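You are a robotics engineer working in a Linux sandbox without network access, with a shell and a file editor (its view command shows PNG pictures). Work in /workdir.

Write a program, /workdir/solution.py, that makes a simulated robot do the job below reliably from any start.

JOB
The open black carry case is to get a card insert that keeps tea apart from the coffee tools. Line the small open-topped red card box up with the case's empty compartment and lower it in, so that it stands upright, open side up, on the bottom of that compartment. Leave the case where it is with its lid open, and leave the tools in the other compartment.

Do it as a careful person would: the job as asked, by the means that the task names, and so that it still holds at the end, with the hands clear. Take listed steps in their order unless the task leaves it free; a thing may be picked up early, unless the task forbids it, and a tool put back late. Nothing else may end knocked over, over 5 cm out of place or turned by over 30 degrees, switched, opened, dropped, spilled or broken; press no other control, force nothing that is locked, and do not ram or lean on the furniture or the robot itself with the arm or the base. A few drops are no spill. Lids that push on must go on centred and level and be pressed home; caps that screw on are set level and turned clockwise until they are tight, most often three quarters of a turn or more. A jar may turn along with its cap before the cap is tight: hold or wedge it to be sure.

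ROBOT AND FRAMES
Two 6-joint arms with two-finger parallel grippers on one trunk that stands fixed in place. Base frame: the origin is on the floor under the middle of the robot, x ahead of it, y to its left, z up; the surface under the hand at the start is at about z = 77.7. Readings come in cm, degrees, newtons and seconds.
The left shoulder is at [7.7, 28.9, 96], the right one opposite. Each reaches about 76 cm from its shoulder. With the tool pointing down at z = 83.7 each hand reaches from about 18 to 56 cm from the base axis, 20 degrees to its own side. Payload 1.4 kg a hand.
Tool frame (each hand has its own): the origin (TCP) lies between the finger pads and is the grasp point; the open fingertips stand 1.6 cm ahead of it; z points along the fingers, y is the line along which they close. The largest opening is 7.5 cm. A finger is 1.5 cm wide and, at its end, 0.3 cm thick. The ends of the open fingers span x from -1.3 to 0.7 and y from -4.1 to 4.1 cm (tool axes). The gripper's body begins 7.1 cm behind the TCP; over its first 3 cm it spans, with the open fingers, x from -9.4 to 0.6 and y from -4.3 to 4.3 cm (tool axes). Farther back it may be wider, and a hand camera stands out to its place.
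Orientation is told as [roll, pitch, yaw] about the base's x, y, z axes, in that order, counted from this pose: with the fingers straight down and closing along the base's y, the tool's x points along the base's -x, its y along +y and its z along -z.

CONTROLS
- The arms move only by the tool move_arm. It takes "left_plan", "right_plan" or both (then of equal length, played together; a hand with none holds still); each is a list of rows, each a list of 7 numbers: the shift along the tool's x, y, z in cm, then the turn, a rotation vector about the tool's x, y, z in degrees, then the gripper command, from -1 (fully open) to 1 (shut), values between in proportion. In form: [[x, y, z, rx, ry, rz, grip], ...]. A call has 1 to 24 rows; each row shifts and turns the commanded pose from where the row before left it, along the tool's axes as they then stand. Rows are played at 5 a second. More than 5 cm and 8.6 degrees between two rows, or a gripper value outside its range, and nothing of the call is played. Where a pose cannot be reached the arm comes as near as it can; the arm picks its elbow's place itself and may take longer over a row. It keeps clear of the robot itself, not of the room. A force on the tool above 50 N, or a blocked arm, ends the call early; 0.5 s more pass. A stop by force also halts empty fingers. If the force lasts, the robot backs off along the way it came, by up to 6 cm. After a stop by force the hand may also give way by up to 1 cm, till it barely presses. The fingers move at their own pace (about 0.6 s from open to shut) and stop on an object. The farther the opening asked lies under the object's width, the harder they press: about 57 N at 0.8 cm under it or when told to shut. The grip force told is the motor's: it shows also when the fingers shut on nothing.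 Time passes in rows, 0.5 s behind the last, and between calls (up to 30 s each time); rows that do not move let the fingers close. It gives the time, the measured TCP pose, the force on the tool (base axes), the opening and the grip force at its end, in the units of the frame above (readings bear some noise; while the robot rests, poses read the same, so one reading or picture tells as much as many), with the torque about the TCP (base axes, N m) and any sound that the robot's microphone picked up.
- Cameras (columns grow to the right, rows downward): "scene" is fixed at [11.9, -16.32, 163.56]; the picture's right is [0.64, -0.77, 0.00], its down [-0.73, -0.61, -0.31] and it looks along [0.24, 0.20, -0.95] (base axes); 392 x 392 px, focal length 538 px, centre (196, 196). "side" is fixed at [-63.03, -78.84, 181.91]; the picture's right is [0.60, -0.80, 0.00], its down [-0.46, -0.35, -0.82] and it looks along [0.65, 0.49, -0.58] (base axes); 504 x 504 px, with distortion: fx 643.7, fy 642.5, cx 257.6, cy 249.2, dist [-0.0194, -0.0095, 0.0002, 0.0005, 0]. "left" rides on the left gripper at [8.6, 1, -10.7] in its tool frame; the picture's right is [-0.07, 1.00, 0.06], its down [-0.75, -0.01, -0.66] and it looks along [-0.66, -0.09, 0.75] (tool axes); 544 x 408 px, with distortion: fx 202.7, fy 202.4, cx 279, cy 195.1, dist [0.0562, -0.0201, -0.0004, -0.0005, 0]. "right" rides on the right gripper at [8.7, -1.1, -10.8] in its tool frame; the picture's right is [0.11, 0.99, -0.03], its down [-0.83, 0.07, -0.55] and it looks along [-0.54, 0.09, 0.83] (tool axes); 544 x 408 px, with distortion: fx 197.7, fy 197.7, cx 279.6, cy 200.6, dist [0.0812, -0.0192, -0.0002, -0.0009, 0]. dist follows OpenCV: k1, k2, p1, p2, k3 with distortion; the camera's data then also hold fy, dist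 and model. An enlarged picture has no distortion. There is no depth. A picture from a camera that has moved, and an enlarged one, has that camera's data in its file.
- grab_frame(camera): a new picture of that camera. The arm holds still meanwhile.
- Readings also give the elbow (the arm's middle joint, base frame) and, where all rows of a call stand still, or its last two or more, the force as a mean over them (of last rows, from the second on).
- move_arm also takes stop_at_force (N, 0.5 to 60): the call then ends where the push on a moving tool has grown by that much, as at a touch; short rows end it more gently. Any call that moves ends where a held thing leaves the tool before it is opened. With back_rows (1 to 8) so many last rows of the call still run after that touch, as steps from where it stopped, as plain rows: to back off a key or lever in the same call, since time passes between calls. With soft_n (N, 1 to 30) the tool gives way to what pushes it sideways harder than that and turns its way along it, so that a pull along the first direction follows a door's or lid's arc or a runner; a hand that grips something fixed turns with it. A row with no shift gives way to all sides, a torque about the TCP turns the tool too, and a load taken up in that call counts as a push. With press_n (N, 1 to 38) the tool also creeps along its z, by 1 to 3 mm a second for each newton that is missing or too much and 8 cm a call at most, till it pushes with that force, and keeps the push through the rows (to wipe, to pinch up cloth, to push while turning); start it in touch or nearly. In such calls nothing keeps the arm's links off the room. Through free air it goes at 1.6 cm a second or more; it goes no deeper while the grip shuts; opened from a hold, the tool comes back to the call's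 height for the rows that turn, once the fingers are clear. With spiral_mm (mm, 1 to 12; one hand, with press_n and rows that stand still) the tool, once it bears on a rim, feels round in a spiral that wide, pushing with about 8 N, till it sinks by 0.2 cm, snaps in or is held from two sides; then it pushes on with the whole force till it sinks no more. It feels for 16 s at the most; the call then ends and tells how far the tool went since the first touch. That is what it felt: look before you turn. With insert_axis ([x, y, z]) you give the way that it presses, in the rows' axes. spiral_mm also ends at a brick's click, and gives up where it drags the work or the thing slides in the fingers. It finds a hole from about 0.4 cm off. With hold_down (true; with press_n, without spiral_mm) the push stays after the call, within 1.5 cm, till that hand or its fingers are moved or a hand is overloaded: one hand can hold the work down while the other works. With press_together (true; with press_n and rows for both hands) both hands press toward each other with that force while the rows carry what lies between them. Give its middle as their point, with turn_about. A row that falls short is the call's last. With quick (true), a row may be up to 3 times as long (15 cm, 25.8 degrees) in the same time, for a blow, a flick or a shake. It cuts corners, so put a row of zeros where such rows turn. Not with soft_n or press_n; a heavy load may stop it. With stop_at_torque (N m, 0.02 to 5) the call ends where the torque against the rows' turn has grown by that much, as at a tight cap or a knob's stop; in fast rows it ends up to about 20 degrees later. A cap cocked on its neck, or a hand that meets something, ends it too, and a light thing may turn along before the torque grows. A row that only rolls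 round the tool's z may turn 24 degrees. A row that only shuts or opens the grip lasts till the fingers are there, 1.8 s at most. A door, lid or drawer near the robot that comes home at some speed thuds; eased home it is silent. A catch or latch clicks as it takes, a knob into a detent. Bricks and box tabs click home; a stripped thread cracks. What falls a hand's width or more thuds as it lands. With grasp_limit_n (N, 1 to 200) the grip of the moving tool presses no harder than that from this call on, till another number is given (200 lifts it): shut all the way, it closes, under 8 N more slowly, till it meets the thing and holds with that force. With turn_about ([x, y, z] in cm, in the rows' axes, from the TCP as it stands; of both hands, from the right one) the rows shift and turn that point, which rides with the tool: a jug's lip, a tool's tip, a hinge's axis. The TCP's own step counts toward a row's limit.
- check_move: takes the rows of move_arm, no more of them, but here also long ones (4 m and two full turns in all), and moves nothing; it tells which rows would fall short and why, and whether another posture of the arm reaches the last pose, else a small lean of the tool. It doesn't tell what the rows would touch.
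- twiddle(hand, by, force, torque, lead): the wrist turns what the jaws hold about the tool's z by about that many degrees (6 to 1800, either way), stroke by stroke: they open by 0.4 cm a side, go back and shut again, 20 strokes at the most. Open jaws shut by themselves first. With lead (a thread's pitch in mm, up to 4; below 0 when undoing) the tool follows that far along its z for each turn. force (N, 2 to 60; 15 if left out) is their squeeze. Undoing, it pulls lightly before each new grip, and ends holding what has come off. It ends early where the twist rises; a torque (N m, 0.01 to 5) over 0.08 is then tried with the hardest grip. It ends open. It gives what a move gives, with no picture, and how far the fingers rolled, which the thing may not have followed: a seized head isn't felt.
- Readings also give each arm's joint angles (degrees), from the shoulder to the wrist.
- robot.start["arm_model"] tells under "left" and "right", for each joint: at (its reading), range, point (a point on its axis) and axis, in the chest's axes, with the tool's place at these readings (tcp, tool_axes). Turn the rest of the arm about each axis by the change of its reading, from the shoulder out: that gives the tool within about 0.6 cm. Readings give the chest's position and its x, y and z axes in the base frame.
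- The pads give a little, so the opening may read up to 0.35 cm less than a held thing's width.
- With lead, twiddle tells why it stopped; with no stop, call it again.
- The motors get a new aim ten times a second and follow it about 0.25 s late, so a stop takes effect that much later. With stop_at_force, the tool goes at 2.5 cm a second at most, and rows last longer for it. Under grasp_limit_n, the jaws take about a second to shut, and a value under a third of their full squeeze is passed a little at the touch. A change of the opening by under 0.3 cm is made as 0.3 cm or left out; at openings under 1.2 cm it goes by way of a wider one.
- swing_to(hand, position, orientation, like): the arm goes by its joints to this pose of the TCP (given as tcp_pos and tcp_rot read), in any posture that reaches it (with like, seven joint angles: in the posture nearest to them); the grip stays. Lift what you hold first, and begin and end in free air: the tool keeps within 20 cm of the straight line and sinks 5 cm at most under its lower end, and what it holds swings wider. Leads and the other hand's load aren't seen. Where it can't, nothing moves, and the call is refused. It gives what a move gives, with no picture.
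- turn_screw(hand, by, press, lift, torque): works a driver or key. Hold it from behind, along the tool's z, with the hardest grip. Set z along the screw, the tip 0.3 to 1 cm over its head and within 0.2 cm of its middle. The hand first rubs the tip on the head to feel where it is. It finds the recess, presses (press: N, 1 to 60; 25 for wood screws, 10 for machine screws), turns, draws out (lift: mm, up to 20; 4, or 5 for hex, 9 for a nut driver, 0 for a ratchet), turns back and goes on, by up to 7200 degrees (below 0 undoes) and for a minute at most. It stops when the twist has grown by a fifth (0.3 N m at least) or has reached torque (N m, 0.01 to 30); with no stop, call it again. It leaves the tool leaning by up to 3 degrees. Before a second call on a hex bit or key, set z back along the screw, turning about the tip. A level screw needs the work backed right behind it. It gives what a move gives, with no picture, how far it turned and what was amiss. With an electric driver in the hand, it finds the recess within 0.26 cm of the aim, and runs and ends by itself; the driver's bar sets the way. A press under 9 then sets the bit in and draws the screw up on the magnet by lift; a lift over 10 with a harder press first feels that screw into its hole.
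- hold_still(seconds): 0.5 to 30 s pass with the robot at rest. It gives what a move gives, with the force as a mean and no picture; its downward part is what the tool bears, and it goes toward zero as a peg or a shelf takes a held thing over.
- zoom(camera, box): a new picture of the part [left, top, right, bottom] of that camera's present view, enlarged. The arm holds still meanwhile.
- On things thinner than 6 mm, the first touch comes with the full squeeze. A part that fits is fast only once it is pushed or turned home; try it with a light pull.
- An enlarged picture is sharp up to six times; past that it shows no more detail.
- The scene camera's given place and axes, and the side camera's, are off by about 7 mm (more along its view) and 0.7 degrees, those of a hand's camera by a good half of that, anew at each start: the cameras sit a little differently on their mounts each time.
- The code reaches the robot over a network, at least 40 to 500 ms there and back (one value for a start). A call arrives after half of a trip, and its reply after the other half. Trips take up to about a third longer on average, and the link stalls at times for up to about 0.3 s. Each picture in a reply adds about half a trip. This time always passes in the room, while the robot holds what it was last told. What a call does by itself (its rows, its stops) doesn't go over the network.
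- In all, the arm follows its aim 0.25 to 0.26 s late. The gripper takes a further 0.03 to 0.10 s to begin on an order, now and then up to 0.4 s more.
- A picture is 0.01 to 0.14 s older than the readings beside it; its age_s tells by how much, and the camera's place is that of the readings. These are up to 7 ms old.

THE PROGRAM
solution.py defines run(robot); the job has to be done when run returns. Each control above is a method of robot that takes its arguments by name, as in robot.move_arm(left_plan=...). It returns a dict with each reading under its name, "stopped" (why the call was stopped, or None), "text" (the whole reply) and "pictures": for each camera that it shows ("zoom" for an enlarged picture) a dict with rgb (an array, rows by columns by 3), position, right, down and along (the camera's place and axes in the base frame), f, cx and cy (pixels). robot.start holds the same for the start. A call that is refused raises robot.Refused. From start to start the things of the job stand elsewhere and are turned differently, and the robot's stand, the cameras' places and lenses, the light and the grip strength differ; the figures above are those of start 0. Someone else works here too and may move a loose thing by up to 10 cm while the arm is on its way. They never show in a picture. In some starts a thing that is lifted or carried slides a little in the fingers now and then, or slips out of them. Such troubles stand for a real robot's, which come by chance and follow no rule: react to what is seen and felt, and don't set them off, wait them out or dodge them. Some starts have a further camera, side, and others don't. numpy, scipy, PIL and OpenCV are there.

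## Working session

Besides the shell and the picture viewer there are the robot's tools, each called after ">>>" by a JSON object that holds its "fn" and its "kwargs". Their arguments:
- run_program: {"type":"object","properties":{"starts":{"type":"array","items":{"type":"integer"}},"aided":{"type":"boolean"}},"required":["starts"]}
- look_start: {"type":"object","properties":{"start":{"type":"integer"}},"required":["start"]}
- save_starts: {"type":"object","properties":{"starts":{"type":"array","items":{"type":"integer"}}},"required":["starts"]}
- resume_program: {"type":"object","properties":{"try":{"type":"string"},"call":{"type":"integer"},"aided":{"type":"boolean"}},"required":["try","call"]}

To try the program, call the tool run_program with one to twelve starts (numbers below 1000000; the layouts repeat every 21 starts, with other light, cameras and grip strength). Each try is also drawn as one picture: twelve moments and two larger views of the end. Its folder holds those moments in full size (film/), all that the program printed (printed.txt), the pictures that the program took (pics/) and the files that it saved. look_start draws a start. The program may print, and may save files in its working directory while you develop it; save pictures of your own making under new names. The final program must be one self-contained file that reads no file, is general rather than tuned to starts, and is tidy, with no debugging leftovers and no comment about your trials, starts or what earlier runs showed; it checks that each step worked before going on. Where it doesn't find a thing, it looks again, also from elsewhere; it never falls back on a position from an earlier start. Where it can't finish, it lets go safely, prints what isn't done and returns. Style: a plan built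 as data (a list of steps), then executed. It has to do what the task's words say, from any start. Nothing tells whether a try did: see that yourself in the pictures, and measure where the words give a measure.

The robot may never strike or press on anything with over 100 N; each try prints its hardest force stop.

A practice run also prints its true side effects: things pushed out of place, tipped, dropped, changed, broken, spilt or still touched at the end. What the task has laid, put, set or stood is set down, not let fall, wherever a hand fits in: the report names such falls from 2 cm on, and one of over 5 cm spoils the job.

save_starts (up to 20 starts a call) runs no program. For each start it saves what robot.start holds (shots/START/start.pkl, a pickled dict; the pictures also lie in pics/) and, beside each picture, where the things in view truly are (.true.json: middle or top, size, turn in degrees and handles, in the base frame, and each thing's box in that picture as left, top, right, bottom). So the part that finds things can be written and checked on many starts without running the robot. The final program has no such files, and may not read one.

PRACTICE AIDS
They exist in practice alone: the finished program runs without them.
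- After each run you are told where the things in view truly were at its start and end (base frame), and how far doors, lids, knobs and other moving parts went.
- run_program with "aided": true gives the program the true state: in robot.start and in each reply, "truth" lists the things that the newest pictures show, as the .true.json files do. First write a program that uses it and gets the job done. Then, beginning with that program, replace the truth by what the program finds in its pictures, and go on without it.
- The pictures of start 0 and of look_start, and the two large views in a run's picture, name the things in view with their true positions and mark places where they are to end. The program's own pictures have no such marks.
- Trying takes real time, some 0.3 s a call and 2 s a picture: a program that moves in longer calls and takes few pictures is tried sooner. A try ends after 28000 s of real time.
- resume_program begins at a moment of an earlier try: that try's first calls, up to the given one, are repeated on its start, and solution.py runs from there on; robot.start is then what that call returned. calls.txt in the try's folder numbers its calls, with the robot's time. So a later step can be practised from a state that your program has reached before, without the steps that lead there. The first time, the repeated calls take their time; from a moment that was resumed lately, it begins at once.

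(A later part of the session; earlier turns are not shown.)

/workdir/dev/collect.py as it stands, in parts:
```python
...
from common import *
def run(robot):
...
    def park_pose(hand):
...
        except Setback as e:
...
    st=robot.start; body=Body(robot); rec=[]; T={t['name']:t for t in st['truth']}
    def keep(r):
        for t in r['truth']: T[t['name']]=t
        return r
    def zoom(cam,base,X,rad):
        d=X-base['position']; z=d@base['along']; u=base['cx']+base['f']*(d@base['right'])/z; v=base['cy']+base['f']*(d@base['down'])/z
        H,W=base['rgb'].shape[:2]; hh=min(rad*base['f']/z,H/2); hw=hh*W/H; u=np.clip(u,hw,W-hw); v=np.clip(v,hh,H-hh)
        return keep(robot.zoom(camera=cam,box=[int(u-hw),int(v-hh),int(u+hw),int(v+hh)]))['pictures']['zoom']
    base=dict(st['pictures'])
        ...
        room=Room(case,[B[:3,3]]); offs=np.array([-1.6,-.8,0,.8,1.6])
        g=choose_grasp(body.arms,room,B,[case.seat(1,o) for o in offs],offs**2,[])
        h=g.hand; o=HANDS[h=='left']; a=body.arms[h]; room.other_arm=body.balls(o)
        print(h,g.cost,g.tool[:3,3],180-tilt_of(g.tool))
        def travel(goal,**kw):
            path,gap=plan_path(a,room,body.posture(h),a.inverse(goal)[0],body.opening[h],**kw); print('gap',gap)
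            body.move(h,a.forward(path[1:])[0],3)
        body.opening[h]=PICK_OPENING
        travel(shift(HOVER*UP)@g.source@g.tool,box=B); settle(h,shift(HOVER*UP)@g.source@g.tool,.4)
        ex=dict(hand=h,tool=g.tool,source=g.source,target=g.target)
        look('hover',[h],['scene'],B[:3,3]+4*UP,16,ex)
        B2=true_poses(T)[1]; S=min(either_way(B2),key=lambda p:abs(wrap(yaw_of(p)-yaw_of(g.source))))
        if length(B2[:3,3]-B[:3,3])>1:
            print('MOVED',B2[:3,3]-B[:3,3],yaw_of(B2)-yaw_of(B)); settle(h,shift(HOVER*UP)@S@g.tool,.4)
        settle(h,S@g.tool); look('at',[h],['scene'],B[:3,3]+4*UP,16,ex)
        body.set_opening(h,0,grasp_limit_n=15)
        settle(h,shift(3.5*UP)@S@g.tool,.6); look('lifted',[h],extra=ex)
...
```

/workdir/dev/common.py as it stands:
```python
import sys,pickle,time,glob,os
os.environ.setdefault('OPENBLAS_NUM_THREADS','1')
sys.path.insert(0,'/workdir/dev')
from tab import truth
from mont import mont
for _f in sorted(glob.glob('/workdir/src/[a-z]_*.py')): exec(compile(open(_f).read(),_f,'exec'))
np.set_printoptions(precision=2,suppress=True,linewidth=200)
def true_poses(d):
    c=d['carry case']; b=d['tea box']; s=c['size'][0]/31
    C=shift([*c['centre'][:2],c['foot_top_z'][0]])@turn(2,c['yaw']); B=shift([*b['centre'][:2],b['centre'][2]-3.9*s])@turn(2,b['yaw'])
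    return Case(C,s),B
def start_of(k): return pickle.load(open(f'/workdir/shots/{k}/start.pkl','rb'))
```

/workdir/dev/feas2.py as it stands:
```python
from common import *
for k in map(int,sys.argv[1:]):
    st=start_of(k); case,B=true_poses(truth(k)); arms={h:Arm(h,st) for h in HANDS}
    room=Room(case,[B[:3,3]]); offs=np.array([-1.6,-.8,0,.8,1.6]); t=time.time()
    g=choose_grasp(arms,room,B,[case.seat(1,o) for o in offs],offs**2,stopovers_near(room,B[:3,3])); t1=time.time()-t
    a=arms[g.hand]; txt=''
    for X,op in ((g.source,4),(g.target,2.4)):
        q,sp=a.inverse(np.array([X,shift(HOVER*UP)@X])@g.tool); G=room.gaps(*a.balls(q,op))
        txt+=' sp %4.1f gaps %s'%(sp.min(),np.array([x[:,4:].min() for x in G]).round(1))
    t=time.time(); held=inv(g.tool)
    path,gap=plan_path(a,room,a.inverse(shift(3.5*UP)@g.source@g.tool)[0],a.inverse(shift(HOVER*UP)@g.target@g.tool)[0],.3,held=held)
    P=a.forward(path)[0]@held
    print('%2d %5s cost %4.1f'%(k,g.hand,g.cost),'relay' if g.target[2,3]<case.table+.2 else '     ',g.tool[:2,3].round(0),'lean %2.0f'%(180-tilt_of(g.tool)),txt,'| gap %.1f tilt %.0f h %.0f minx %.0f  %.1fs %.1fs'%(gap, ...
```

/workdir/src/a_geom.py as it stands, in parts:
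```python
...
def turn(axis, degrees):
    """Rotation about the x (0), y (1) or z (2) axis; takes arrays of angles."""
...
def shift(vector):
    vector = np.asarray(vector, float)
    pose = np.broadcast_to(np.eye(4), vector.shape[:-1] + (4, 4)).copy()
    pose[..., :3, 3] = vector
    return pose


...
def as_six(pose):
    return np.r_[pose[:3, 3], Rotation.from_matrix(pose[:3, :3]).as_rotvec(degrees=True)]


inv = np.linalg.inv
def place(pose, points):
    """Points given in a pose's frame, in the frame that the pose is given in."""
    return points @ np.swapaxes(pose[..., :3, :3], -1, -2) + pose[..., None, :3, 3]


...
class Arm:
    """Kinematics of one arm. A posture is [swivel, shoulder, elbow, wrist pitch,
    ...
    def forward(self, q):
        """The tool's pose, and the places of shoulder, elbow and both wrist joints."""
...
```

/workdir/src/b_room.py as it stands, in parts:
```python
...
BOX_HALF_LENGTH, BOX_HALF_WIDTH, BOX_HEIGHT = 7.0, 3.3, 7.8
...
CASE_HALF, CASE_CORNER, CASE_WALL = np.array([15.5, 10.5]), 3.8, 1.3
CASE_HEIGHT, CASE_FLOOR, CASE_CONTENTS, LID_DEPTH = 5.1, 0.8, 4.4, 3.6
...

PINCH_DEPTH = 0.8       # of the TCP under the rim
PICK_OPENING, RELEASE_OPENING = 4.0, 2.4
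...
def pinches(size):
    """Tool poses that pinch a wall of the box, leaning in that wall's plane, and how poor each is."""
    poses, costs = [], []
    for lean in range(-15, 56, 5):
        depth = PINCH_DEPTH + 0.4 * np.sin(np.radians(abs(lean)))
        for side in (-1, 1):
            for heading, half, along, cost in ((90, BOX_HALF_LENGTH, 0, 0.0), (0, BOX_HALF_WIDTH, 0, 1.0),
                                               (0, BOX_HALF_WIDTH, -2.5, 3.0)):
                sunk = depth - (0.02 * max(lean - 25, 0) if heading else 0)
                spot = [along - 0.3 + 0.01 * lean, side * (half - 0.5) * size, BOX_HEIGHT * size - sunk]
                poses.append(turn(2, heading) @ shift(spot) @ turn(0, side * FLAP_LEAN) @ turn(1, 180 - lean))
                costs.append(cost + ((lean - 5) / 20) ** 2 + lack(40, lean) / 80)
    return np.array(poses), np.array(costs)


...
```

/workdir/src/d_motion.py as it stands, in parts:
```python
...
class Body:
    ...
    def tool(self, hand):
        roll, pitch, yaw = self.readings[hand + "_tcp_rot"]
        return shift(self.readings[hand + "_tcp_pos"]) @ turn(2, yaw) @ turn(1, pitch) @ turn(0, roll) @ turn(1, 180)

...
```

View /workdir/dev/t.png

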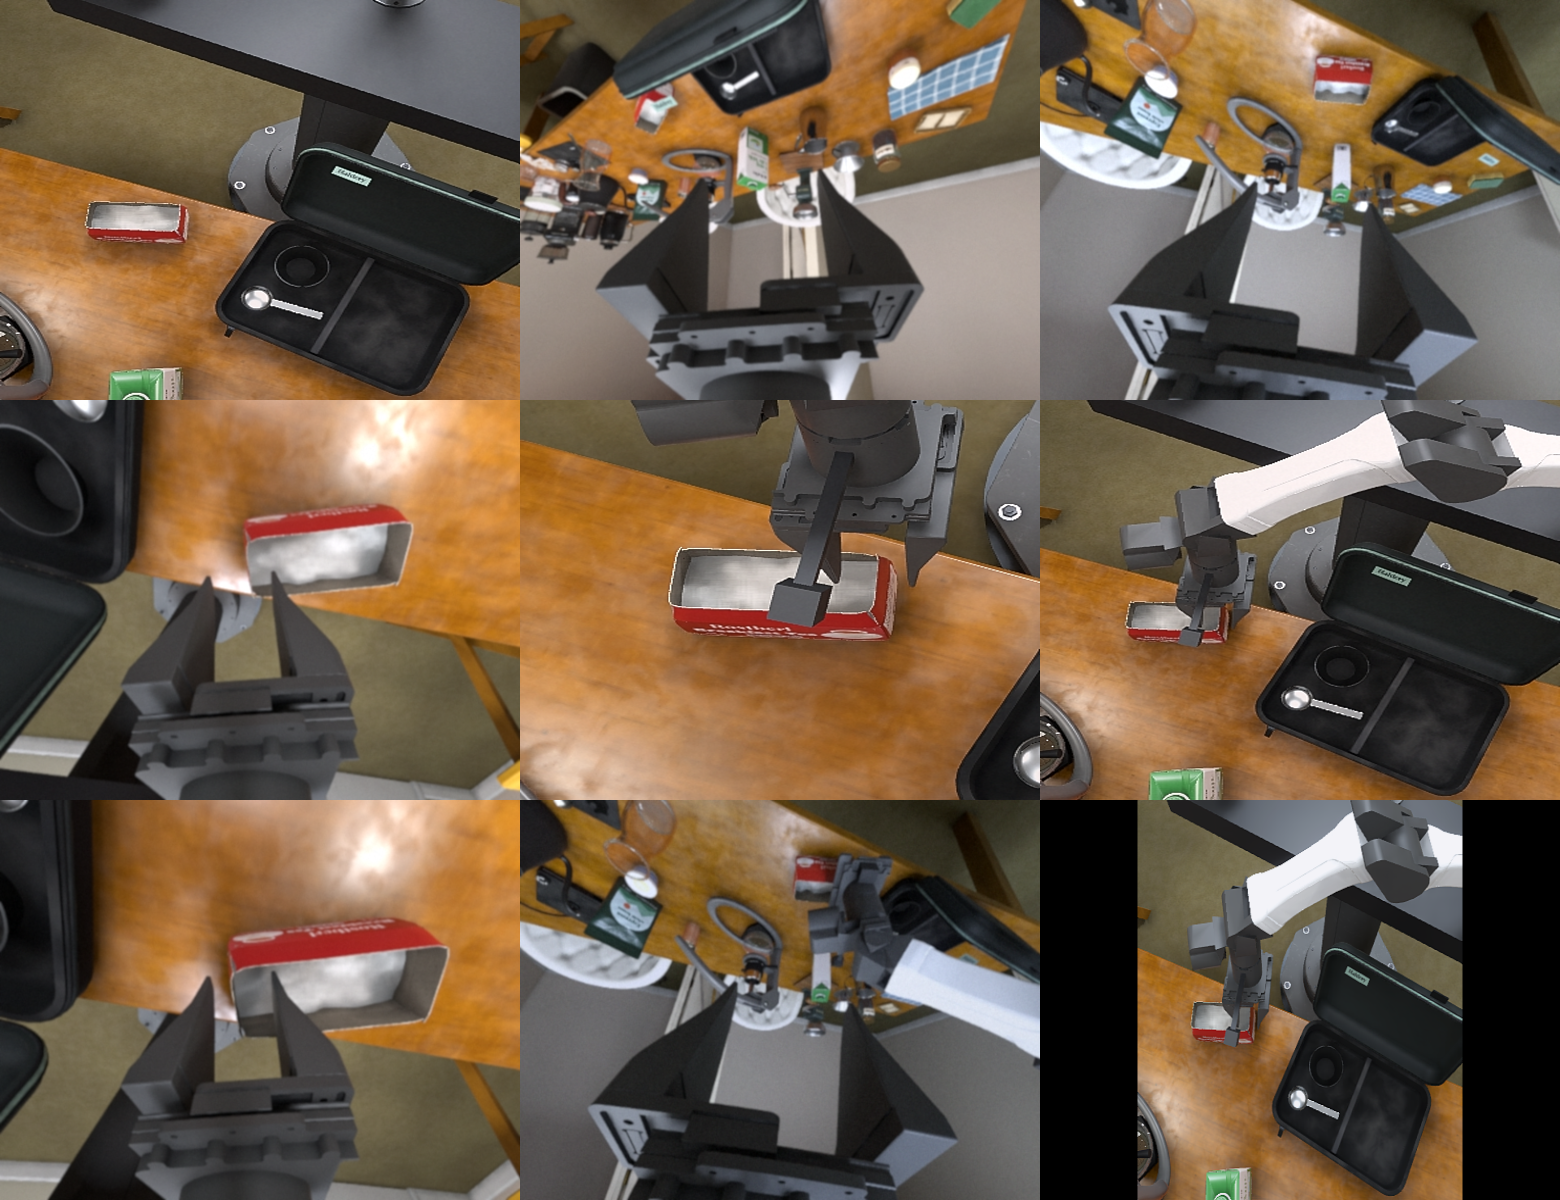

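```bash
cd /workdir
python3 - <<'E'
p='/workdir/src/b_room.py'; s=open(p).read()
s=s.replace("PINCH_DEPTH = 1.3 ","PINCH_DEPTH = 0.8 ")
s=s.replace("side * (half * size - 0.25), BOX","side * (half - 0.5) * size, BOX")
s=s.replace("shift(spot) @ turn(1, 180 - lean))","shift(spot) @ turn(0, side * FLAP_LEAN) @ turn(1, 180 - lean))")
s=s.replace("CASE_HALF, CASE_CORNER, CASE_WALL =","FLAP_LEAN = 8.0\nCASE_HALF, CASE_CORNER, CASE_WALL =")
open(p,'w').write(s)
p='/workdir/solution.py'; s=open(p).read()
s=s.replace("""def park_pose(hand):
    side=1 if hand=='left' else -1
    return shift([23,side*31,112])@turn(2,-side*32)@turn(1,150)
def run(robot):
""","""def run(robot):
    import functools,builtins
    print=functools.partial(builtins.print,file=open('log.txt','w'),flush=True)
    def park_pose(hand):
        a=body.arms[hand]; return a.forward(np.array([-a.side*8,-22,78,93,0,a.side*22.]))[0]
    def settle(*a):
        try: body.settle(*a)
        except Setback as e:
            print('  !',e,as_six(inv(a[1])@body.tool(a[0])),body.readings[a[0]+'_force'])
            if 'holds' not in str(e): raise
""").replace("body.settle(h,","settle(h,")
open(p,'w').write(s)
E
cp solution.py dev/collect.py; cd dev; python3 -c "
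from common import *
a=Arm('left',start_of(0)); T=a.forward(np.array([-8,-22,78,93,0,22.]))[0]; print(T, place(T,a.camera[None]), T[:3,:3]@[-.6,0,.8])"; python3 feas2.py $(seq 0 20) | cut -c1-140
```

```text
[[ -0.73   0.45   0.51  27.93]
 [  0.48   0.87  -0.07  28.58]
 [ -0.48   0.19  -0.86 111.9 ]
 [  0.     0.     0.     1.  ]] [[ 16.65  34.35 117.06]] [ 0.85 -0.35 -0.4 ]
 0 right cost  0.3       [ 7. -0.] lean 17  sp 30.9 gaps [ 5.3 10.2 10.4  1.4] sp 16.4 gaps [ 5.4  6.6  9.7 15.5] | gap 2.4 tilt 10 h 10 min
 1  left cost  0.6       [-6. -0.] lean 21  sp 19.7 gaps [5.2 9.6 8.4 7.5] sp 42.9 gaps [13.2  6.2  9.7 11.9] | gap 2.7 tilt 10 h 9 minx 39 
 2  left cost  1.6       [-6. -0.] lean 17  sp 16.3 gaps [17.1  9.6  8.1  5.6] sp 44.5 gaps [3.4 6.2 9.9 6.6] | gap 2.8 tilt 4 h 8 minx 43  
 3  left cost  1.1       [-6. -0.] lean 26  sp 25.0 gaps [20.9  9.4  8.4  8. ] sp 30.8 gaps [4.6 6.1 8.7 5.4] | gap 2.7 tilt 5 h 8 minx 49  
 4  left cost  4.2       [ 0. -3.] lean 41  sp 23.4 gaps [10.3  7.4  7.9  7.6] sp 36.2 gaps [10.1  4.5  9.9  8.7] | gap 2.8 tilt 8 h 9 minx 
 5  left cost  2.3       [6. 0.] lean 36  sp 23.5 gaps [17.5  4.   8.1  8.4] sp 37.3 gaps [12.9  5.4  8.7  7.4] | gap 2.7 tilt 4 h 8 minx 55
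 6  left cost  0.0       [-6. -0.] lean  9  sp 16.3 gaps [18.2  8.9  8.7  7.5] sp 12.4 gaps [ 9.5  6.2  8.6 13.1] | gap 2.8 tilt 5 h 8 minx 
 7  left cost  1.6       [-6.  0.] lean 31  sp 26.8 gaps [26.   9.3  8.3  7.6] sp 52.9 gaps [4.6 6.  9.5 8.8] | gap 2.8 tilt 3 h 8 minx 45  
 8 right cost  7.9       [-6.  0.] lean 50  sp 39.1 gaps [ 9.1  5.5 10.4 11.1] sp 14.1 gaps [ 3.6  2.1  6.8 11.3] | gap 1.8 tilt 6 h 8 minx 
 9 right cost  0.9       [-6. -0.] lean 21  sp 63.0 gaps [11.   5.5  9.9  8.7] sp 18.9 gaps [11.4  6.1  7.8 13.3] | gap 2.5 tilt 6 h 8 minx 
10 right cost  3.6       [0. 3.] lean 36  sp 51.1 gaps [21.   9.  11.2  7.2] sp 17.4 gaps [11.1  5.1  8.9 14.8] | gap 2.6 tilt 7 h 9 minx 45
11  left cost  3.5       [-6.  0.] lean 36  sp 14.8 gaps [17.7  6.3  7.9  9.6] sp 22.9 gaps [3.8 5.3 8.4 7.7] | gap 2.8 tilt 4 h 8 minx 49  
12  left cost  4.1       [-6.  0.] lean 41  sp 11.2 gaps [17.7  3.5  7.6  8.8] sp 37.9 gaps [4.3 4.5 8.9 8.2] | gap 2.7 tilt 5 h 8 minx 48  
13  left cost  0.1       [ 6. -0.] lean  8  sp 12.3 gaps [5.9 6.7 8.2 7. ] sp 25.9 gaps [ 9.8  6.1  9.7 13.3] | gap 2.8 tilt 6 h 8 minx 40  
14  left cost  1.4       [-6. -0.] lean 26  sp 50.9 gaps [21.1  6.7 10.1  7.6] sp 17.0 gaps [4.7 6.1 8.4 5.9] | gap 2.7 tilt 5 h 8 minx 37  
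15  left cost  0.6       [-7. -0.] lean 13  sp  9.8 gaps [6.3 5.  9.6 9.5] sp 18.7 gaps [12.2  6.2 11.  15.7] | gap 2.6 tilt 6 h 9 minx 41  
16  left cost  7.9       [0. 3.] lean 50  sp 13.4 gaps [19.6  5.8  8.6  8.9] sp 53.7 gaps [13.4  2.4 10.1 15.9] | gap 2.6 tilt 6 h 9 minx 52
17  left cost  0.3       [-7. -0.] lean 13  sp 12.1 gaps [19.7  9.2 10.8  6.9] sp 17.5 gaps [ 4.2  6.7 10.1  3.1] | gap 2.6 tilt 6 h 9 minx 
18  left cost  0.3       [ 6. -0.] lean 17  sp 13.9 gaps [19.   9.4  8.6  6.6] sp 28.0 gaps [12.7  6.2  8.4  3.8] | gap 2.7 tilt 5 h 8 minx 
19  left cost  9.1       [-7.  0.] lean 50  sp 15.7 gaps [14.   1.5  8.4  9.8] sp 19.2 gaps [ 3.   2.3  8.8 10.6] | gap 2.6 tilt 4 h 8 minx 
20 right cost  5.9       [-6.  0.] lean 41  sp 33.0 gaps [ 3.4  7.4  9.9 10.4] sp 11.6 gaps [4.4 4.1 7.5 9.9] | gap 2.6 tilt 6 h 8 minx 42  
```

>>> {"fn": "run_program", "kwargs": {"starts": [1,4,8,12,16,19,20,23,27,31,35,38], "aided": true}}

```text
start 1: the program ran to its end; ended at 68 s after 53 calls; force stops 0; side effects: none; picture: runs/006_start1/film.png
truly, at the start (base frame, cm): tea box middle [41.4, -10.3, 74.9], turned -77.0 degrees; carry case right compartment top [52.9, 19.2, 71.9], turned -162.0 degrees; glass carafe middle [51.8, -52.2, 79.4], turned -118.0 degrees; carry case middle [60.0, 21.4, 73.6], turned -162.0 degrees; steel milk jug middle [52.0, -34.8, 76.8], turned -77.0 degrees; case lid middle [64.7, 6.6, 85.3], turned to 105.0 degrees (shut 0.0, open 105.0); dosing funnel middle [68.4, 20.5, 73.4], turned -160.0 degrees; tamping mat middle [45.3, -69.7, 71.3], turned -102.0 degrees; coffee scoop middle [65.6, 27.2, 72.9], turned -155.0 degrees; long spoon middle [45.7, -64.0, 71.8], turned -52.0 degrees; coffee tamper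 middle [46.8, -71.3, 73.6], turned -92.0 degrees; dial middle [66.3, 40.0, 75.7], turned to 0.0 degrees (shut 0.0, open 355.0); coffee leveller middle [43.8, -75.6, 73.1], turned -92.0 degrees; kitchen timer middle [66.3, 40.0, 72.8], turned -135.0 degrees; press lever middle [69.7, -32.8, 94.8], turned to -0.0 degrees (shut 0.0, open 110.0); cream pot lid middle [63.5, -59.4, 74.8], turned -127.0 degrees
truly, at the end (base frame, cm): tea box middle [53.2, 19.2, 75.7], turned -71.0 degrees; carry case right compartment top [52.9, 19.2, 71.9], turned -162.0 degrees; steel milk jug middle [52.0, -34.8, 76.8], turned -77.0 degrees; lid middle [63.0, -13.7, 90.5], turned -169.0 degrees
truly, parts that move: case lid turns from 0 (shut) to 105 (open) degrees: 105 at the start, 105 to 105 on the way, 105 at the end; dial turns from 0 (shut) to 355 (open) degrees: 0 at the start, 0 to 0 on the way, 0 at the end; press lever turns from 0 (shut) to 110 (open) degrees: -0 at the start, -0 to -0 on the way, -0 at the end; press piston slides from -1 (shut) to 83 (open) mm: -0 at the start, -0 to -0 on the way, -0 at the end; zip slider slides from 0 (shut) to 223 (open) mm: 223.1 at the start, 223.1 to 223.1 on the way, 223.1 at the end

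start 4: the program ran to its end; ended at 14 s after 19 calls; force stops 0; side effects: none; picture: runs/006_start4/film.png
truly, at the start (base frame, cm): tea box middle [41.1, -20.8, 75.5], turned -60.0 degrees; carry case right compartment top [50.0, 14.7, 72.5], turned -166.0 degrees; golden syrup bottle flip lid middle [61.9, -13.0, 88.1], turned to -0.0 degrees (shut 0.0, open 150.0); press lever middle [64.3, -35.4, 95.3], turned to -0.0 degrees (shut 0.0, open 110.0); case lid middle [60.9, 1.4, 85.8], turned to 105.0 degrees (shut 0.0, open 105.0); golden syrup bottle middle [61.9, -13.0, 79.7], turned 98.0 degrees; press piston middle [66.9, -29.0, 88.2], slid to -0.0 (shut -0.1, open 8.2); carry case middle [57.3, 16.4, 74.2], turned -166.0 degrees; brew cylinder middle [66.7, -29.3, 86.9], turned -111.0 degrees; filter basket middle [65.8, -27.0, 82.9], turned 120.0 degrees; glass carafe middle [42.1, -53.7, 80.0], turned -94.0 degrees; lever espresso press middle [65.3, -33.1, 84.9], turned -112.0 degrees; cut glass bowl middle [65.2, -31.6, 75.5], turned -83.0 degrees; dosing funnel middle [65.5, 15.0, 74.2], turned -164.0 degrees; rubber cup pad middle [65.8, -32.1, 72.6], turned -111.0 degrees; coffee scoop middle [63.3, 21.9, 73.6], turned -159.0 degrees
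truly, at the end (base frame, cm): tea box middle [45.7, -25.0, 75.5], turned -58.0 degrees; carry case right compartment top [50.0, 14.7, 72.5], turned -166.0 degrees; golden syrup bottle flip lid middle [61.9, -13.0, 88.1], turned to -0.0 degrees (shut 0.0, open 150.0); golden syrup bottle middle [61.9, -13.0, 79.7], turned 98.0 degrees; filter basket middle [65.8, -27.0, 82.9], turned 120.0 degrees; brew cylinder middle [66.7, -29.3, 86.9], turned -111.0 degrees; press piston middle [66.9, -29.0, 88.2], slid to -0.0 (shut -0.1, open 8.2); cut glass bowl middle [65.2, -31.6, 75.5], turned -83.0 degrees; lever espresso press middle [65.3, -33.1, 84.9], turned -112.0 degrees; press lever middle [64.3, -35.4, 95.3], turned to -0.0 degrees (shut 0.0, open 110.0); rubber cup pad middle [65.8, -32.1, 72.6], turned -111.0 degrees; case lid middle [60.9, 1.4, 85.8], turned to 105.0 degrees (shut 0.0, open 105.0); glass carafe middle [42.1, -53.7, 80.0], turned -94.0 degrees; carry case middle [57.3, 16.4, 74.2], turned -166.0 degrees; mill crank middle [79.4, -4.7, 86.7], turned to -0.0 degrees (shut 0.0, open 360.0)
truly, parts that move: golden syrup bottle flip lid turns from 0 (shut) to 150 (open) degrees: -0 at the start, -0 to -0 on the way, -0 at the end; press lever turns from 0 (shut) to 110 (open) degrees: -0 at the start, -0 to -0 on the way, -0 at the end; case lid turns from 0 (shut) to 105 (open) degrees: 105 at the start, 105 to 105 on the way, 105 at the end; press piston slides from -1 (shut) to 82 (open) mm: -0 at the start, -0 to -0 on the way, -0 at the end; mill crank turns from 0 (shut) to 360 (open) degrees: -0 at the start, -0 to -0 on the way, -0 at the end

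start 8: the program ran to its end; ended at 80 s after 57 calls; force stops 0; side effects: none; picture: runs/006_start8/film.png
truly, at the start (base frame, cm): tea box middle [45.3, -14.6, 72.0], turned -67.0 degrees; carry case right compartment top [46.4, 23.2, 69.1], turned 88.0 degrees; case lid middle [31.3, 16.4, 82.0], turned to 105.0 degrees (shut 0.0, open 105.0); dosing funnel middle [42.8, 8.7, 70.8], turned 91.0 degrees; carry case middle [46.2, 16.0, 70.8], turned 88.0 degrees; coffee scoop middle [49.7, 9.0, 70.2], turned 96.0 degrees; zip slider middle [56.5, 5.0, 72.6], slid to 21.44 (shut 0.0, open 21.4); press lever middle [70.9, -26.9, 91.1], turned to -0.0 degrees (shut 0.0, open 110.0); lid middle [69.3, 1.5, 87.0], turned 29.0 degrees; press piston middle [73.4, -20.7, 84.2], slid to -0.0 (shut -0.1, open 7.9); brew cylinder middle [73.2, -21.0, 83.0], turned -112.0 degrees; long life milk carton middle [69.3, 1.5, 77.8], turned 29.0 degrees; filter basket middle [72.3, -18.8, 79.1], turned 120.0 degrees; steel milk jug middle [70.5, 20.1, 73.7], turned -64.0 degrees; lever espresso press middle [71.8, -24.7, 81.1], turned -112.0 degrees; cut glass bowl middle [72.5, -20.8, 72.0], turned -84.0 degrees
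truly, at the end (base frame, cm): tea box middle [46.7, 23.4, 72.7], turned -3.0 degrees; carry case right compartment top [46.4, 23.2, 69.1], turned 88.0 degrees; case lid middle [31.3, 16.4, 82.0], turned to 105.0 degrees (shut 0.0, open 105.0)
truly, parts that move: case lid turns from 0 (shut) to 105 (open) degrees: 105 at the start, 105 to 105 on the way, 105 at the end; zip slider slides from 0 (shut) to 214 (open) mm: 214.4 at the start, 214.4 to 214.4 on the way, 214.4 at the end; press lever turns from 0 (shut) to 110 (open) degrees: -0 at the start, -0 to -0 on the way, -0 at the end; press piston slides from -1 (shut) to 79 (open) mm: -0 at the start, -0 to -0 on the way, -0 at the end; dial turns from 0 (shut) to 355 (open) degrees: 0 at the start, 0 to 0 on the way, 0 at the end; mill crank turns from 0 (shut) to 360 (open) degrees: -0 at the start, -0 to -0 on the way, -0 at the end

start 12: the program ran to its end; ended at 52 s after 50 calls; force stops 0; side effects: none; picture: runs/006_start12/film.png
truly, at the start (base frame, cm): tea box middle [51.6, -14.4, 76.5], turned -115.0 degrees; carry case right compartment top [61.0, 7.2, 73.5], turned -5.0 degrees; zip slider middle [41.2, -2.1, 77.0], slid to 22.51 (shut 0.0, open 22.5); coffee scoop middle [46.0, 4.7, 74.6], turned 2.0 degrees; dosing funnel middle [46.0, 12.0, 75.1], turned -3.0 degrees; case lid middle [54.9, 23.6, 86.9], turned to 105.0 degrees (shut 0.0, open 105.0); carry case middle [53.4, 7.9, 75.2], turned -5.0 degrees; tumbler middle [52.9, -37.0, 77.3], turned 168.0 degrees; press lever middle [69.9, -36.5, 96.6], turned to -0.0 degrees (shut 0.0, open 110.0); press piston middle [73.7, -30.6, 89.3], slid to -0.0 (shut -0.1, open 8.3); brew cylinder middle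 [73.5, -30.9, 88.0], turned -123.0 degrees; filter basket middle [73.1, -28.5, 84.0], turned 108.0 degrees; glass carafe middle [50.2, -54.1, 81.0], turned -142.0 degrees; lever espresso press middle [71.3, -34.4, 86.0], turned -124.0 degrees; cut glass bowl middle [71.6, -33.3, 76.4], turned -101.0 degrees
truly, at the end (base frame, cm): tea box middle [61.1, 7.1, 77.2], turned -93.0 degrees; carry case right compartment top [61.0, 7.2, 73.5], turned -5.0 degrees; case lid middle [54.9, 23.6, 86.9], turned to 105.0 degrees (shut 0.0, open 105.0); tumbler middle [52.9, -37.0, 77.3], turned 168.0 degrees; dosing funnel middle [46.0, 12.0, 75.1], turned -3.0 degrees
truly, parts that move: zip slider slides from 0 (shut) to 225 (open) mm: 225.1 at the start, 225.1 to 225.1 on the way, 225.1 at the end; case lid turns from 0 (shut) to 105 (open) degrees: 105 at the start, 105 to 105 on the way, 105 at the end; press lever turns from 0 (shut) to 110 (open) degrees: -0 at the start, -0 to -0 on the way, -0 at the end; press piston slides from -1 (shut) to 83 (open) mm: -0 at the start, -0 to -0 on the way, -0 at the end; mill crank turns from 0 (shut) to 360 (open) degrees: -0 at the start, -0 to -0 on the way, -0 at the end

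start 16: the program ran to its end; ended at 59 s after 52 calls; force stops 0; side effects: none; picture: runs/006_start16/film.png
truly, at the start (base frame, cm): tea box middle [52.2, -9.3, 82.6], turned -176.0 degrees; carry case right compartment top [60.6, 13.3, 79.3], turned -103.0 degrees; glass carafe middle [55.3, -51.2, 87.4], turned -126.0 degrees; zip slider middle [53.7, 35.7, 83.2], slid to 24.12 (shut 0.0, open 24.1); carry case middle [62.5, 21.2, 81.2], turned -103.0 degrees; tamping mat middle [50.0, -70.3, 78.7], turned -107.0 degrees; coffee tamper middle [51.4, -71.9, 81.1], turned -96.0 degrees; long spoon middle [50.9, -64.3, 79.2], turned -56.0 degrees; coffee scoop middle [60.3, 29.6, 80.6], turned -96.0 degrees; coffee leveller middle [47.9, -76.3, 80.9], turned -96.0 degrees; dosing funnel middle [68.0, 28.4, 81.2], turned -101.0 degrees
truly, at the end (base frame, cm): tea box middle [60.6, 13.8, 83.4], turned 168.0 degrees; carry case right compartment top [60.6, 13.3, 79.3], turned -103.0 degrees; zip slider middle [53.7, 35.7, 83.2], slid to 24.12 (shut 0.0, open 24.1); glass carafe middle [55.3, -51.2, 87.4], turned -126.0 degrees
truly, parts that move: zip slider slides from 0 (shut) to 241 (open) mm: 241.2 at the start, 241.2 to 241.2 on the way, 241.2 at the end; golden syrup bottle flip lid turns from 0 (shut) to 150 (open) degrees: -0 at the start, -0 to -0 on the way, -0 at the end; case lid turns from 0 (shut) to 105 (open) degrees: 105 at the start, 105 to 105 on the way, 105 at the end; press piston slides from -1 (shut) to 89 (open) mm: -0 at the start, -0 to -0 on the way, -0 at the end; press lever turns from 0 (shut) to 110 (open) degrees: -0 at the start, -0 to -0 on the way, -0 at the end; dial turns from 0 (shut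) to 355 (open) degrees: 0 at the start, 0 to 0 on the way, 0 at the end

start 19: the program ran to its end; ended at 66 s after 59 calls; force stops 0; side effects: none; picture: runs/006_start19/film.png
truly, at the start (base frame, cm): tea box middle [51.9, -13.7, 82.2], turned -145.0 degrees; carry case right compartment top [67.1, 7.8, 79.0], turned 3.0 degrees; zip slider middle [47.9, -5.2, 82.8], slid to 23.87 (shut 0.0, open 23.9); coffee scoop middle [51.8, 2.8, 80.1], turned 11.0 degrees; dosing funnel middle [50.7, 10.4, 80.6], turned 6.0 degrees; case lid middle [58.2, 23.9, 93.3], turned to 105.0 degrees (shut 0.0, open 105.0); carry case middle [59.1, 7.3, 80.8], turned 3.0 degrees
truly, at the end (base frame, cm): tea box middle [66.7, 7.9, 83.0], turned -88.0 degrees; carry case right compartment top [67.1, 7.8, 79.0], turned 3.0 degrees; case lid middle [58.2, 24.0, 93.3], turned to 105.0 degrees (shut 0.0, open 105.0); zip slider middle [47.9, -5.1, 82.8], slid to 23.87 (shut 0.0, open 23.9); dosing funnel middle [50.7, 10.4, 80.6], turned 6.0 degrees; steel milk jug middle [56.1, 45.5, 84.1], turned 159.0 degrees
truly, parts that move: zip slider slides from 0 (shut) to 239 (open) mm: 238.7 at the start, 238.7 to 238.7 on the way, 238.7 at the end; case lid turns from 0 (shut) to 105 (open) degrees: 105 at the start, 105 to 105 on the way, 105 at the end; press piston slides from -1 (shut) to 88 (open) mm: -0 at the start, -0 to -0 on the way, -0 at the end; press lever turns from 0 (shut) to 110 (open) degrees: -0 at the start, -0 to -0 on the way, -0 at the end; dial turns from 0 (shut) to 355 (open) degrees: 0 at the start, 0 to 0 on the way, 0 at the end; mill crank turns from 0 (shut) to 360 (open) degrees: -0 at the start, -0 to -0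 on the way, -0 at the end

start 20: the program ran to its end; ended at 58 s after 57 calls; force stops 0; side effects: none; picture: runs/006_start20/film.png
truly, at the start (base frame, cm): tea box middle [42.2, -22.3, 73.9], turned 116.0 degrees; carry case right compartment top [47.9, 14.2, 71.1], turned 100.0 degrees; case lid middle [34.3, 4.5, 84.0], turned to 105.0 degrees (shut 0.0, open 105.0); carry case middle [49.2, 7.0, 72.7], turned 100.0 degrees; dosing funnel middle [47.2, -0.9, 72.6], turned 102.0 degrees; coffee scoop middle [54.1, 0.9, 72.2], turned 107.0 degrees; cast iron weight middle [53.7, 36.0, 76.8], turned 57.0 degrees; zip slider middle [61.6, -1.8, 74.5], slid to 21.62 (shut 0.0, open 21.6); press lever middle [68.8, -36.7, 93.2], turned to -0.0 degrees (shut 0.0, open 110.0); press piston middle [71.9, -30.6, 86.3], slid to -0.0 (shut -0.1, open 8.0); brew cylinder middle [71.7, -31.0, 85.0], turned -117.0 degrees; filter basket middle [71.0, -28.7, 81.1], turned 115.0 degrees; dial middle [68.9, 33.0, 74.8], turned to 0.0 degrees (shut 0.0, open 355.0); lever espresso press middle [70.0, -34.5, 83.1], turned -117.0 degrees; cut glass bowl middle [70.4, -32.6, 74.0], turned -91.0 degrees; kitchen timer middle [68.9, 33.0, 71.9], turned -112.0 degrees
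truly, at the end (base frame, cm): tea box middle [48.0, 13.9, 74.7], turned -168.0 degrees; carry case right compartment top [47.9, 14.2, 71.1], turned 100.0 degrees; case lid middle [34.3, 4.5, 84.0], turned to 105.0 degrees (shut 0.0, open 105.0)
truly, parts that move: case lid turns from 0 (shut) to 105 (open) degrees: 105 at the start, 105 to 105 on the way, 105 at the end; zip slider slides from 0 (shut) to 216 (open) mm: 216.2 at the start, 216.2 to 216.2 on the way, 216.2 at the end; press lever turns from 0 (shut) to 110 (open) degrees: -0 at the start, -0 to -0 on the way, -0 at the end; press piston slides from -1 (shut) to 80 (open) mm: -0 at the start, -0 to -0 on the way, -0 at the end; dial turns from 0 (shut) to 355 (open) degrees: 0 at the start, 0 to 0 on the way, 0 at the end; mill crank turns from 0 (shut) to 360 (open) degrees: -0 at the start, -0 to -0 on the way, -0 at the end

start 23: the program ran to its end; ended at 53 s after 55 calls; force stops 0; side effects: none; picture: runs/006_start23/film.png
truly, at the start (base frame, cm): tea box middle [43.3, -8.3, 74.5], turned 103.0 degrees; carry case right compartment top [45.3, 19.0, 71.5], turned -75.0 degrees; zip slider middle [30.0, 33.9, 75.0], slid to 21.98 (shut 0.0, open 22.0); carry case middle [43.4, 26.2, 73.2], turned -75.0 degrees; lid middle [56.4, -0.4, 80.2], turned 15.0 degrees; coffee scoop middle [37.9, 31.9, 72.5], turned -67.0 degrees; dosing funnel middle [44.6, 34.4, 73.1], turned -72.0 degrees; orange marmalade jar middle [56.4, -0.4, 75.6], turned 15.0 degrees; case lid middle [58.2, 30.2, 84.7], turned to 105.0 degrees (shut 0.0, open 105.0); press lever middle [69.4, -25.7, 94.1], turned to -0.0 degrees (shut 0.0, open 110.0); press piston middle [73.3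, -20.1, 87.0], slid to -0.0 (shut -0.1, open 8.1)
truly, at the end (base frame, cm): tea box middle [45.3, 19.4, 75.2], turned 12.0 degrees; carry case right compartment top [45.3, 19.0, 71.5], turned -75.0 degrees; zip slider middle [30.0, 33.9, 75.0], slid to 21.98 (shut 0.0, open 22.0); case lid middle [58.2, 30.2, 84.7], turned to 105.0 degrees (shut 0.0, open 105.0); coffee scoop middle [37.9, 31.9, 72.5], turned -67.0 degrees; dosing funnel middle [44.6, 34.4, 73.1], turned -72.0 degrees; carry case middle [43.4, 26.2, 73.2], turned -75.0 degrees
truly, parts that move: zip slider slides from 0 (shut) to 220 (open) mm: 219.8 at the start, 219.8 to 219.8 on the way, 219.8 at the end; case lid turns from 0 (shut) to 105 (open) degrees: 105 at the start, 105 to 105 on the way, 105 at the end; press lever turns from 0 (shut) to 110 (open) degrees: -0 at the start, -0 to -0 on the way, -0 at the end; press piston slides from -1 (shut) to 81 (open) mm: -0 at the start, -0 to -0 on the way, -0 at the end; mill crank turns from 0 (shut) to 360 (open) degrees: -0 at the start, -0 to -0 on the way, -0 at the end

start 27: the program ran to its end; ended at 32 s after 33 calls; force stops 0; side effects: the hand isn't clear of tea box; picture: runs/006_start27/film.png
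truly, at the start (base frame, cm): tea box middle [42.1, -4.6, 73.6], turned -40.0 degrees; carry case right compartment top [54.5, 14.0, 70.7], turned -99.0 degrees; glass carafe middle [52.7, -46.0, 77.9], turned -123.0 degrees; zip slider middle [46.8, 33.5, 74.2], slid to 21.59 (shut 0.0, open 21.6); tamping mat middle [47.3, -65.1, 70.1], turned -98.0 degrees; coffee tamper middle [48.9, -66.9, 72.4], turned -88.0 degrees; coffee leveller middle [46.2, -70.7, 71.9], turned -88.0 degrees; lid middle [44.8, 46.8, 79.2], turned -98.0 degrees; long spoon middle [51.4, -59.9, 70.5], turned -37.0 degrees; coffee scoop middle [53.1, 28.6, 71.7], turned -92.0 degrees; carry case middle [55.6, 21.2, 72.4], turned -99.0 degrees; cream pot lid middle [64.3, -53.9, 73.5], turned -123.0 degrees; orange marmalade jar middle [44.8, 46.8, 74.8], turned -98.0 degrees; cream pot middle [64.3, -53.9, 71.8], turned -123.0 degrees; kettle lid middle [60.3, -75.2, 84.4], turned -140.0 degrees; dosing funnel middle [60.0, 28.0, 72.2], turned -97.0 degrees
truly, at the end (base frame, cm): tea box middle [44.4, -0.6, 73.6], turned -38.0 degrees; carry case right compartment top [54.5, 14.0, 70.7], turned -99.0 degrees; carry case middle [55.6, 21.2, 72.4], turned -99.0 degrees; steel milk jug middle [53.6, -23.0, 74.9], turned -74.0 degrees; zip slider middle [46.8, 33.5, 74.2], slid to 21.59 (shut 0.0, open 21.6); coffee scoop middle [53.1, 28.6, 71.7], turned -92.0 degrees; dosing funnel middle [60.0, 28.0, 72.2], turned -97.0 degrees; case lid middle [70.5, 18.8, 83.7], turned to 105.0 degrees (shut 0.0, open 105.0); filter basket middle [70.5, -19.8, 80.8], turned 116.0 degrees; lever espresso press middle [69.6, -25.7, 82.7], turned -116.0 degrees; cut glass bowl middle [70.6, -21.9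, 73.6], turned -88.0 degrees; brew cylinder middle [71.3, -22.1, 84.7], turned -116.0 degrees; press piston middle [71.4, -21.8, 85.9], slid to -0.0 (shut -0.1, open 8.0); rubber cup pad middle [71.2, -22.5, 70.8], turned -116.0 degrees; mill crank middle [82.2, 2.1, 84.5], turned to -0.0 degrees (shut 0.0, open 360.0); press lever middle [68.5, -27.9, 92.9], turned to -0.0 degrees (shut 0.0, open 110.0)
truly, parts that move: zip slider slides from 0 (shut) to 216 (open) mm: 215.9 at the start, 215.9 to 215.9 on the way, 215.9 at the end; press lever turns from 0 (shut) to 110 (open) degrees: -0 at the start, -0 to -0 on the way, -0 at the end; case lid turns from 0 (shut) to 105 (open) degrees: 105 at the start, 105 to 105 on the way, 105 at the end; press piston slides from -1 (shut) to 80 (open) mm: -0 at the start, -0 to -0 on the way, -0 at the end; mill crank turns from 0 (shut) to 360 (open) degrees: -0 at the start, -0 to -0 on the way, -0 at the end

start 31: the program ran to its end; ended at 62 s after 56 calls; force stops 0; side effects: none; picture: runs/006_start31/film.png
truly, at the start (base frame, cm): tea box middle [44.8, -19.9, 80.9], turned 147.0 degrees; carry case right compartment top [53.3, 2.7, 77.7], turned -82.0 degrees; zip slider middle [38.7, 20.7, 81.5], slid to 23.86 (shut 0.0, open 23.9); cast iron weight middle [42.8, -43.7, 84.1], turned 116.0 degrees; coffee scoop middle [46.9, 17.5, 78.9], turned -74.0 degrees; glass carafe middle [50.4, -58.3, 85.7], turned -48.0 degrees; carry case middle [52.1, 10.6, 79.5], turned -82.0 degrees; tamping mat middle [42.3, -77.7, 77.1], turned -102.0 degrees; long spoon middle [42.7, -71.6, 77.6], turned -52.0 degrees; coffee tamper middle [44.0, -79.9, 79.3], turned -92.0 degrees; coffee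 leveller middle [40.7, -84.0, 79.3], turned -92.0 degrees; case lid middle [68.6, 13.0, 92.0], turned to 105.0 degrees (shut 0.0, open 105.0); cream pot lid middle [61.8, -66.7, 80.8], turned -127.0 degrees; golden syrup bottle flip lid middle [41.3, 43.1, 93.7], turned to -0.0 degrees (shut 0.0, open 150.0); cream pot middle [61.8, -66.7, 78.9], turned -127.0 degrees; golden syrup bottle middle [41.3, 43.0, 85.1], turned 147.0 degrees
truly, at the end (base frame, cm): tea box middle [53.0, 2.8, 81.7], turned -170.0 degrees; carry case right compartment top [53.3, 2.7, 77.7], turned -82.0 degrees; golden syrup bottle flip lid middle [41.3, 43.1, 93.7], turned to -0.0 degrees (shut 0.0, open 150.0); zip slider middle [38.7, 20.7, 81.5], slid to 23.86 (shut 0.0, open 23.9); golden syrup bottle middle [41.3, 43.0, 85.1], turned 147.0 degrees; cast iron weight middle [42.8, -43.7, 84.1], turned 116.0 degrees; coffee scoop middle [46.9, 17.5, 78.9], turned -74.0 degrees; press lever middle [68.4, -38.3, 102.2], turned to -0.0 degrees (shut 0.0, open 110.0); dosing funnel middle [54.5, 19.3, 79.6], turned -79.0 degrees
truly, parts that move: zip slider slides from 0 (shut) to 239 (open) mm: 238.6 at the start, 238.6 to 238.6 on the way, 238.6 at the end; case lid turns from 0 (shut) to 105 (open) degrees: 105 at the start, 105 to 105 on the way, 105 at the end; golden syrup bottle flip lid turns from 0 (shut) to 150 (open) degrees: -0 at the start, -0 to -0 on the way, -0 at the end; press lever turns from 0 (shut) to 110 (open) degrees: -0 at the start, -0 to -0 on the way, -0 at the end; press piston slides from -1 (shut) to 88 (open) mm: -0 at the start, -0 to -0 on the way, -0 at the end; mill crank turns from 0 (shut) to 360 (open) degrees: -0 at the start, -0 to -0 on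 the way, -0 at the end; dial turns from 0 (shut) to 355 (open) degrees: 0 at the start, 0 to 0 on the way, 0 at the end

start 35: the program ran to its end; ended at 32 s after 28 calls; force stops 0; side effects: none; picture: runs/006_start35/film.png
truly, at the start (base frame, cm): tea box middle [37.0, -6.9, 76.9], turned -116.0 degrees; carry case right compartment top [61.4, 18.3, 73.9], turned 12.0 degrees; zip slider middle [45.3, 3.5, 77.5], slid to 22.46 (shut 0.0, open 22.5); steel milk jug middle [59.1, -8.9, 78.3], turned 53.0 degrees; dosing funnel middle [45.7, 18.4, 75.5], turned 14.0 degrees; coffee scoop middle [47.8, 11.4, 74.9], turned 19.0 degrees; case lid middle [50.8, 32.0, 87.4], turned to 105.0 degrees (shut 0.0, open 105.0); press lever middle [63.7, -31.2, 97.0], turned to -0.0 degrees (shut 0.0, open 110.0); press piston middle [67.2, -25.1, 89.7], slid to -0.0 (shut -0.1, open 8.3); brew cylinder middle [67.0, -25.4, 88.4], turned -120.0 degrees; filter basket middle [66.4, -23.0, 84.4], turned 112.0 degrees; carry case middle [54.0, 16.7, 75.6], turned 12.0 degrees; cut glass bowl middle [63.7, -28.2, 76.9], turned -74.0 degrees; lever espresso press middle [65.0, -29.0, 86.4], turned -121.0 degrees; rubber cup pad middle [64.4, -28.7, 74.0], turned -102.0 degrees; glass carafe middle [50.4, -48.7, 81.4], turned -98.0 degrees
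truly, at the end (base frame, cm): tea box middle [46.4, -5.5, 76.9], turned -101.0 degrees; carry case right compartment top [61.4, 18.3, 73.9], turned 12.0 degrees; zip slider middle [45.3, 3.5, 77.5], slid to 22.46 (shut 0.0, open 22.5); coffee scoop middle [47.8, 11.4, 74.9], turned 19.0 degrees; carry case middle [54.0, 16.7, 75.6], turned 12.0 degrees; steel milk jug middle [59.1, -8.9, 78.3], turned 53.0 degrees; dosing funnel middle [45.7, 18.4, 75.5], turned 14.0 degrees; case lid middle [50.8, 32.0, 87.4], turned to 105.0 degrees (shut 0.0, open 105.0); mill crank middle [80.5, -0.1, 88.2], turned to -0.0 degrees (shut 0.0, open 360.0); lever espresso press middle [65.0, -29.0, 86.4], turned -121.0 degrees; filter basket middle [66.4, -23.0, 84.4], turned 112.0 degrees; brew cylinder middle [67.0, -25.4, 88.4], turned -120.0 degrees; press piston middle [67.2, -25.1, 89.7], slid to -0.0 (shut -0.1, open 8.3); cut glass bowl middle [63.7, -28.2, 76.9], turned -74.0 degrees; hand coffee mill middle [87.0, 6.9, 85.1], turned -98.0 degrees; rubber cup pad middle [64.4, -28.7, 74.0], turned -102.0 degrees
truly, parts that move: zip slider slides from 0 (shut) to 225 (open) mm: 224.6 at the start, 224.6 to 224.6 on the way, 224.6 at the end; case lid turns from 0 (shut) to 105 (open) degrees: 105 at the start, 105 to 105 on the way, 105 at the end; press lever turns from 0 (shut) to 110 (open) degrees: -0 at the start, -0 to -0 on the way, -0 at the end; press piston slides from -1 (shut) to 83 (open) mm: -0 at the start, -0 to -0 on the way, -0 at the end; mill crank turns from 0 (shut) to 360 (open) degrees: -0 at the start, -0 to -0 on the way, -0 at the end

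start 38: the program ran to its end; ended at 54 s after 51 calls; force stops 0; side effects: none; picture: runs/006_start38/film.png
truly, at the start (base frame, cm): tea box middle [39.0, 3.6, 83.7], turned -56.0 degrees; carry case right compartment top [50.0, 30.2, 80.5], turned 0.0 degrees; zip slider middle [29.7, 18.1, 84.4], slid to 24.35 (shut 0.0, open 24.3); coffee scoop middle [34.1, 25.9, 81.6], turned 8.0 degrees; dosing funnel middle [33.5, 33.8, 82.3], turned 3.0 degrees; carry case middle [41.9, 30.2, 82.3], turned 0.0 degrees; case lid middle [41.8, 47.1, 95.1], turned to 105.0 degrees (shut 0.0, open 105.0); washing-up liquid middle [54.1, -18.1, 91.5], turned 82.0 degrees; glass carafe middle [45.7, -59.3, 88.6], turned -34.0 degrees; press lever middle [67.9, -29.3, 105.5], turned to -0.0 degrees (shut 0.0, open 110.0); cut glass bowl middle [68.9, -24.9, 83.7], turned -83.0 degrees; press piston middle [71.0, -22.3, 97.6], slid to -0.0 (shut -0.1, open 9.0); brew cylinder middle [70.9, -22.7, 96.2], turned -114.0 degrees; filter basket middle [70.0, -20.2, 91.9], turned 118.0 degrees; rubber cup pad middle [69.6, -25.5, 80.6], turned -111.0 degrees; lever espresso press middle [69.1, -26.8, 94.0], turned -115.0 degrees
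truly, at the end (base frame, cm): tea box middle [49.9, 30.3, 84.6], turned -90.0 degrees; carry case right compartment top [50.0, 30.2, 80.5], turned 0.0 degrees; case lid middle [41.8, 47.1, 95.1], turned to 105.0 degrees (shut 0.0, open 105.0); zip slider middle [29.7, 18.1, 84.4], slid to 24.35 (shut 0.0, open 24.3); dosing funnel middle [33.5, 33.8, 82.3], turned 3.0 degrees; coffee scoop middle [34.1, 25.9, 81.6], turned 8.0 degrees; carry case middle [41.9, 30.2, 82.3], turned 0.0 degrees; washing-up liquid middle [54.1, -18.1, 91.5], turned 82.0 degrees; press lever middle [67.9, -29.3, 105.5], turned to -0.0 degrees (shut 0.0, open 110.0); glass carafe middle [45.7, -59.3, 88.6], turned -34.0 degrees
truly, parts that move: zip slider slides from 0 (shut) to 243 (open) mm: 243.5 at the start, 243.5 to 243.5 on the way, 243.5 at the end; case lid turns from 0 (shut) to 105 (open) degrees: 105 at the start, 105 to 105 on the way, 105 at the end; press lever turns from 0 (shut) to 110 (open) degrees: -0 at the start, -0 to -0 on the way, -0 at the end; press piston slides from -1 (shut) to 90 (open) mm: -0 at the start, -0 to -0 on the way, -0 at the end; mill crank turns from 0 (shut) to 360 (open) degrees: -0 at the start, -0 to -0 on the way, -0 at the end
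```

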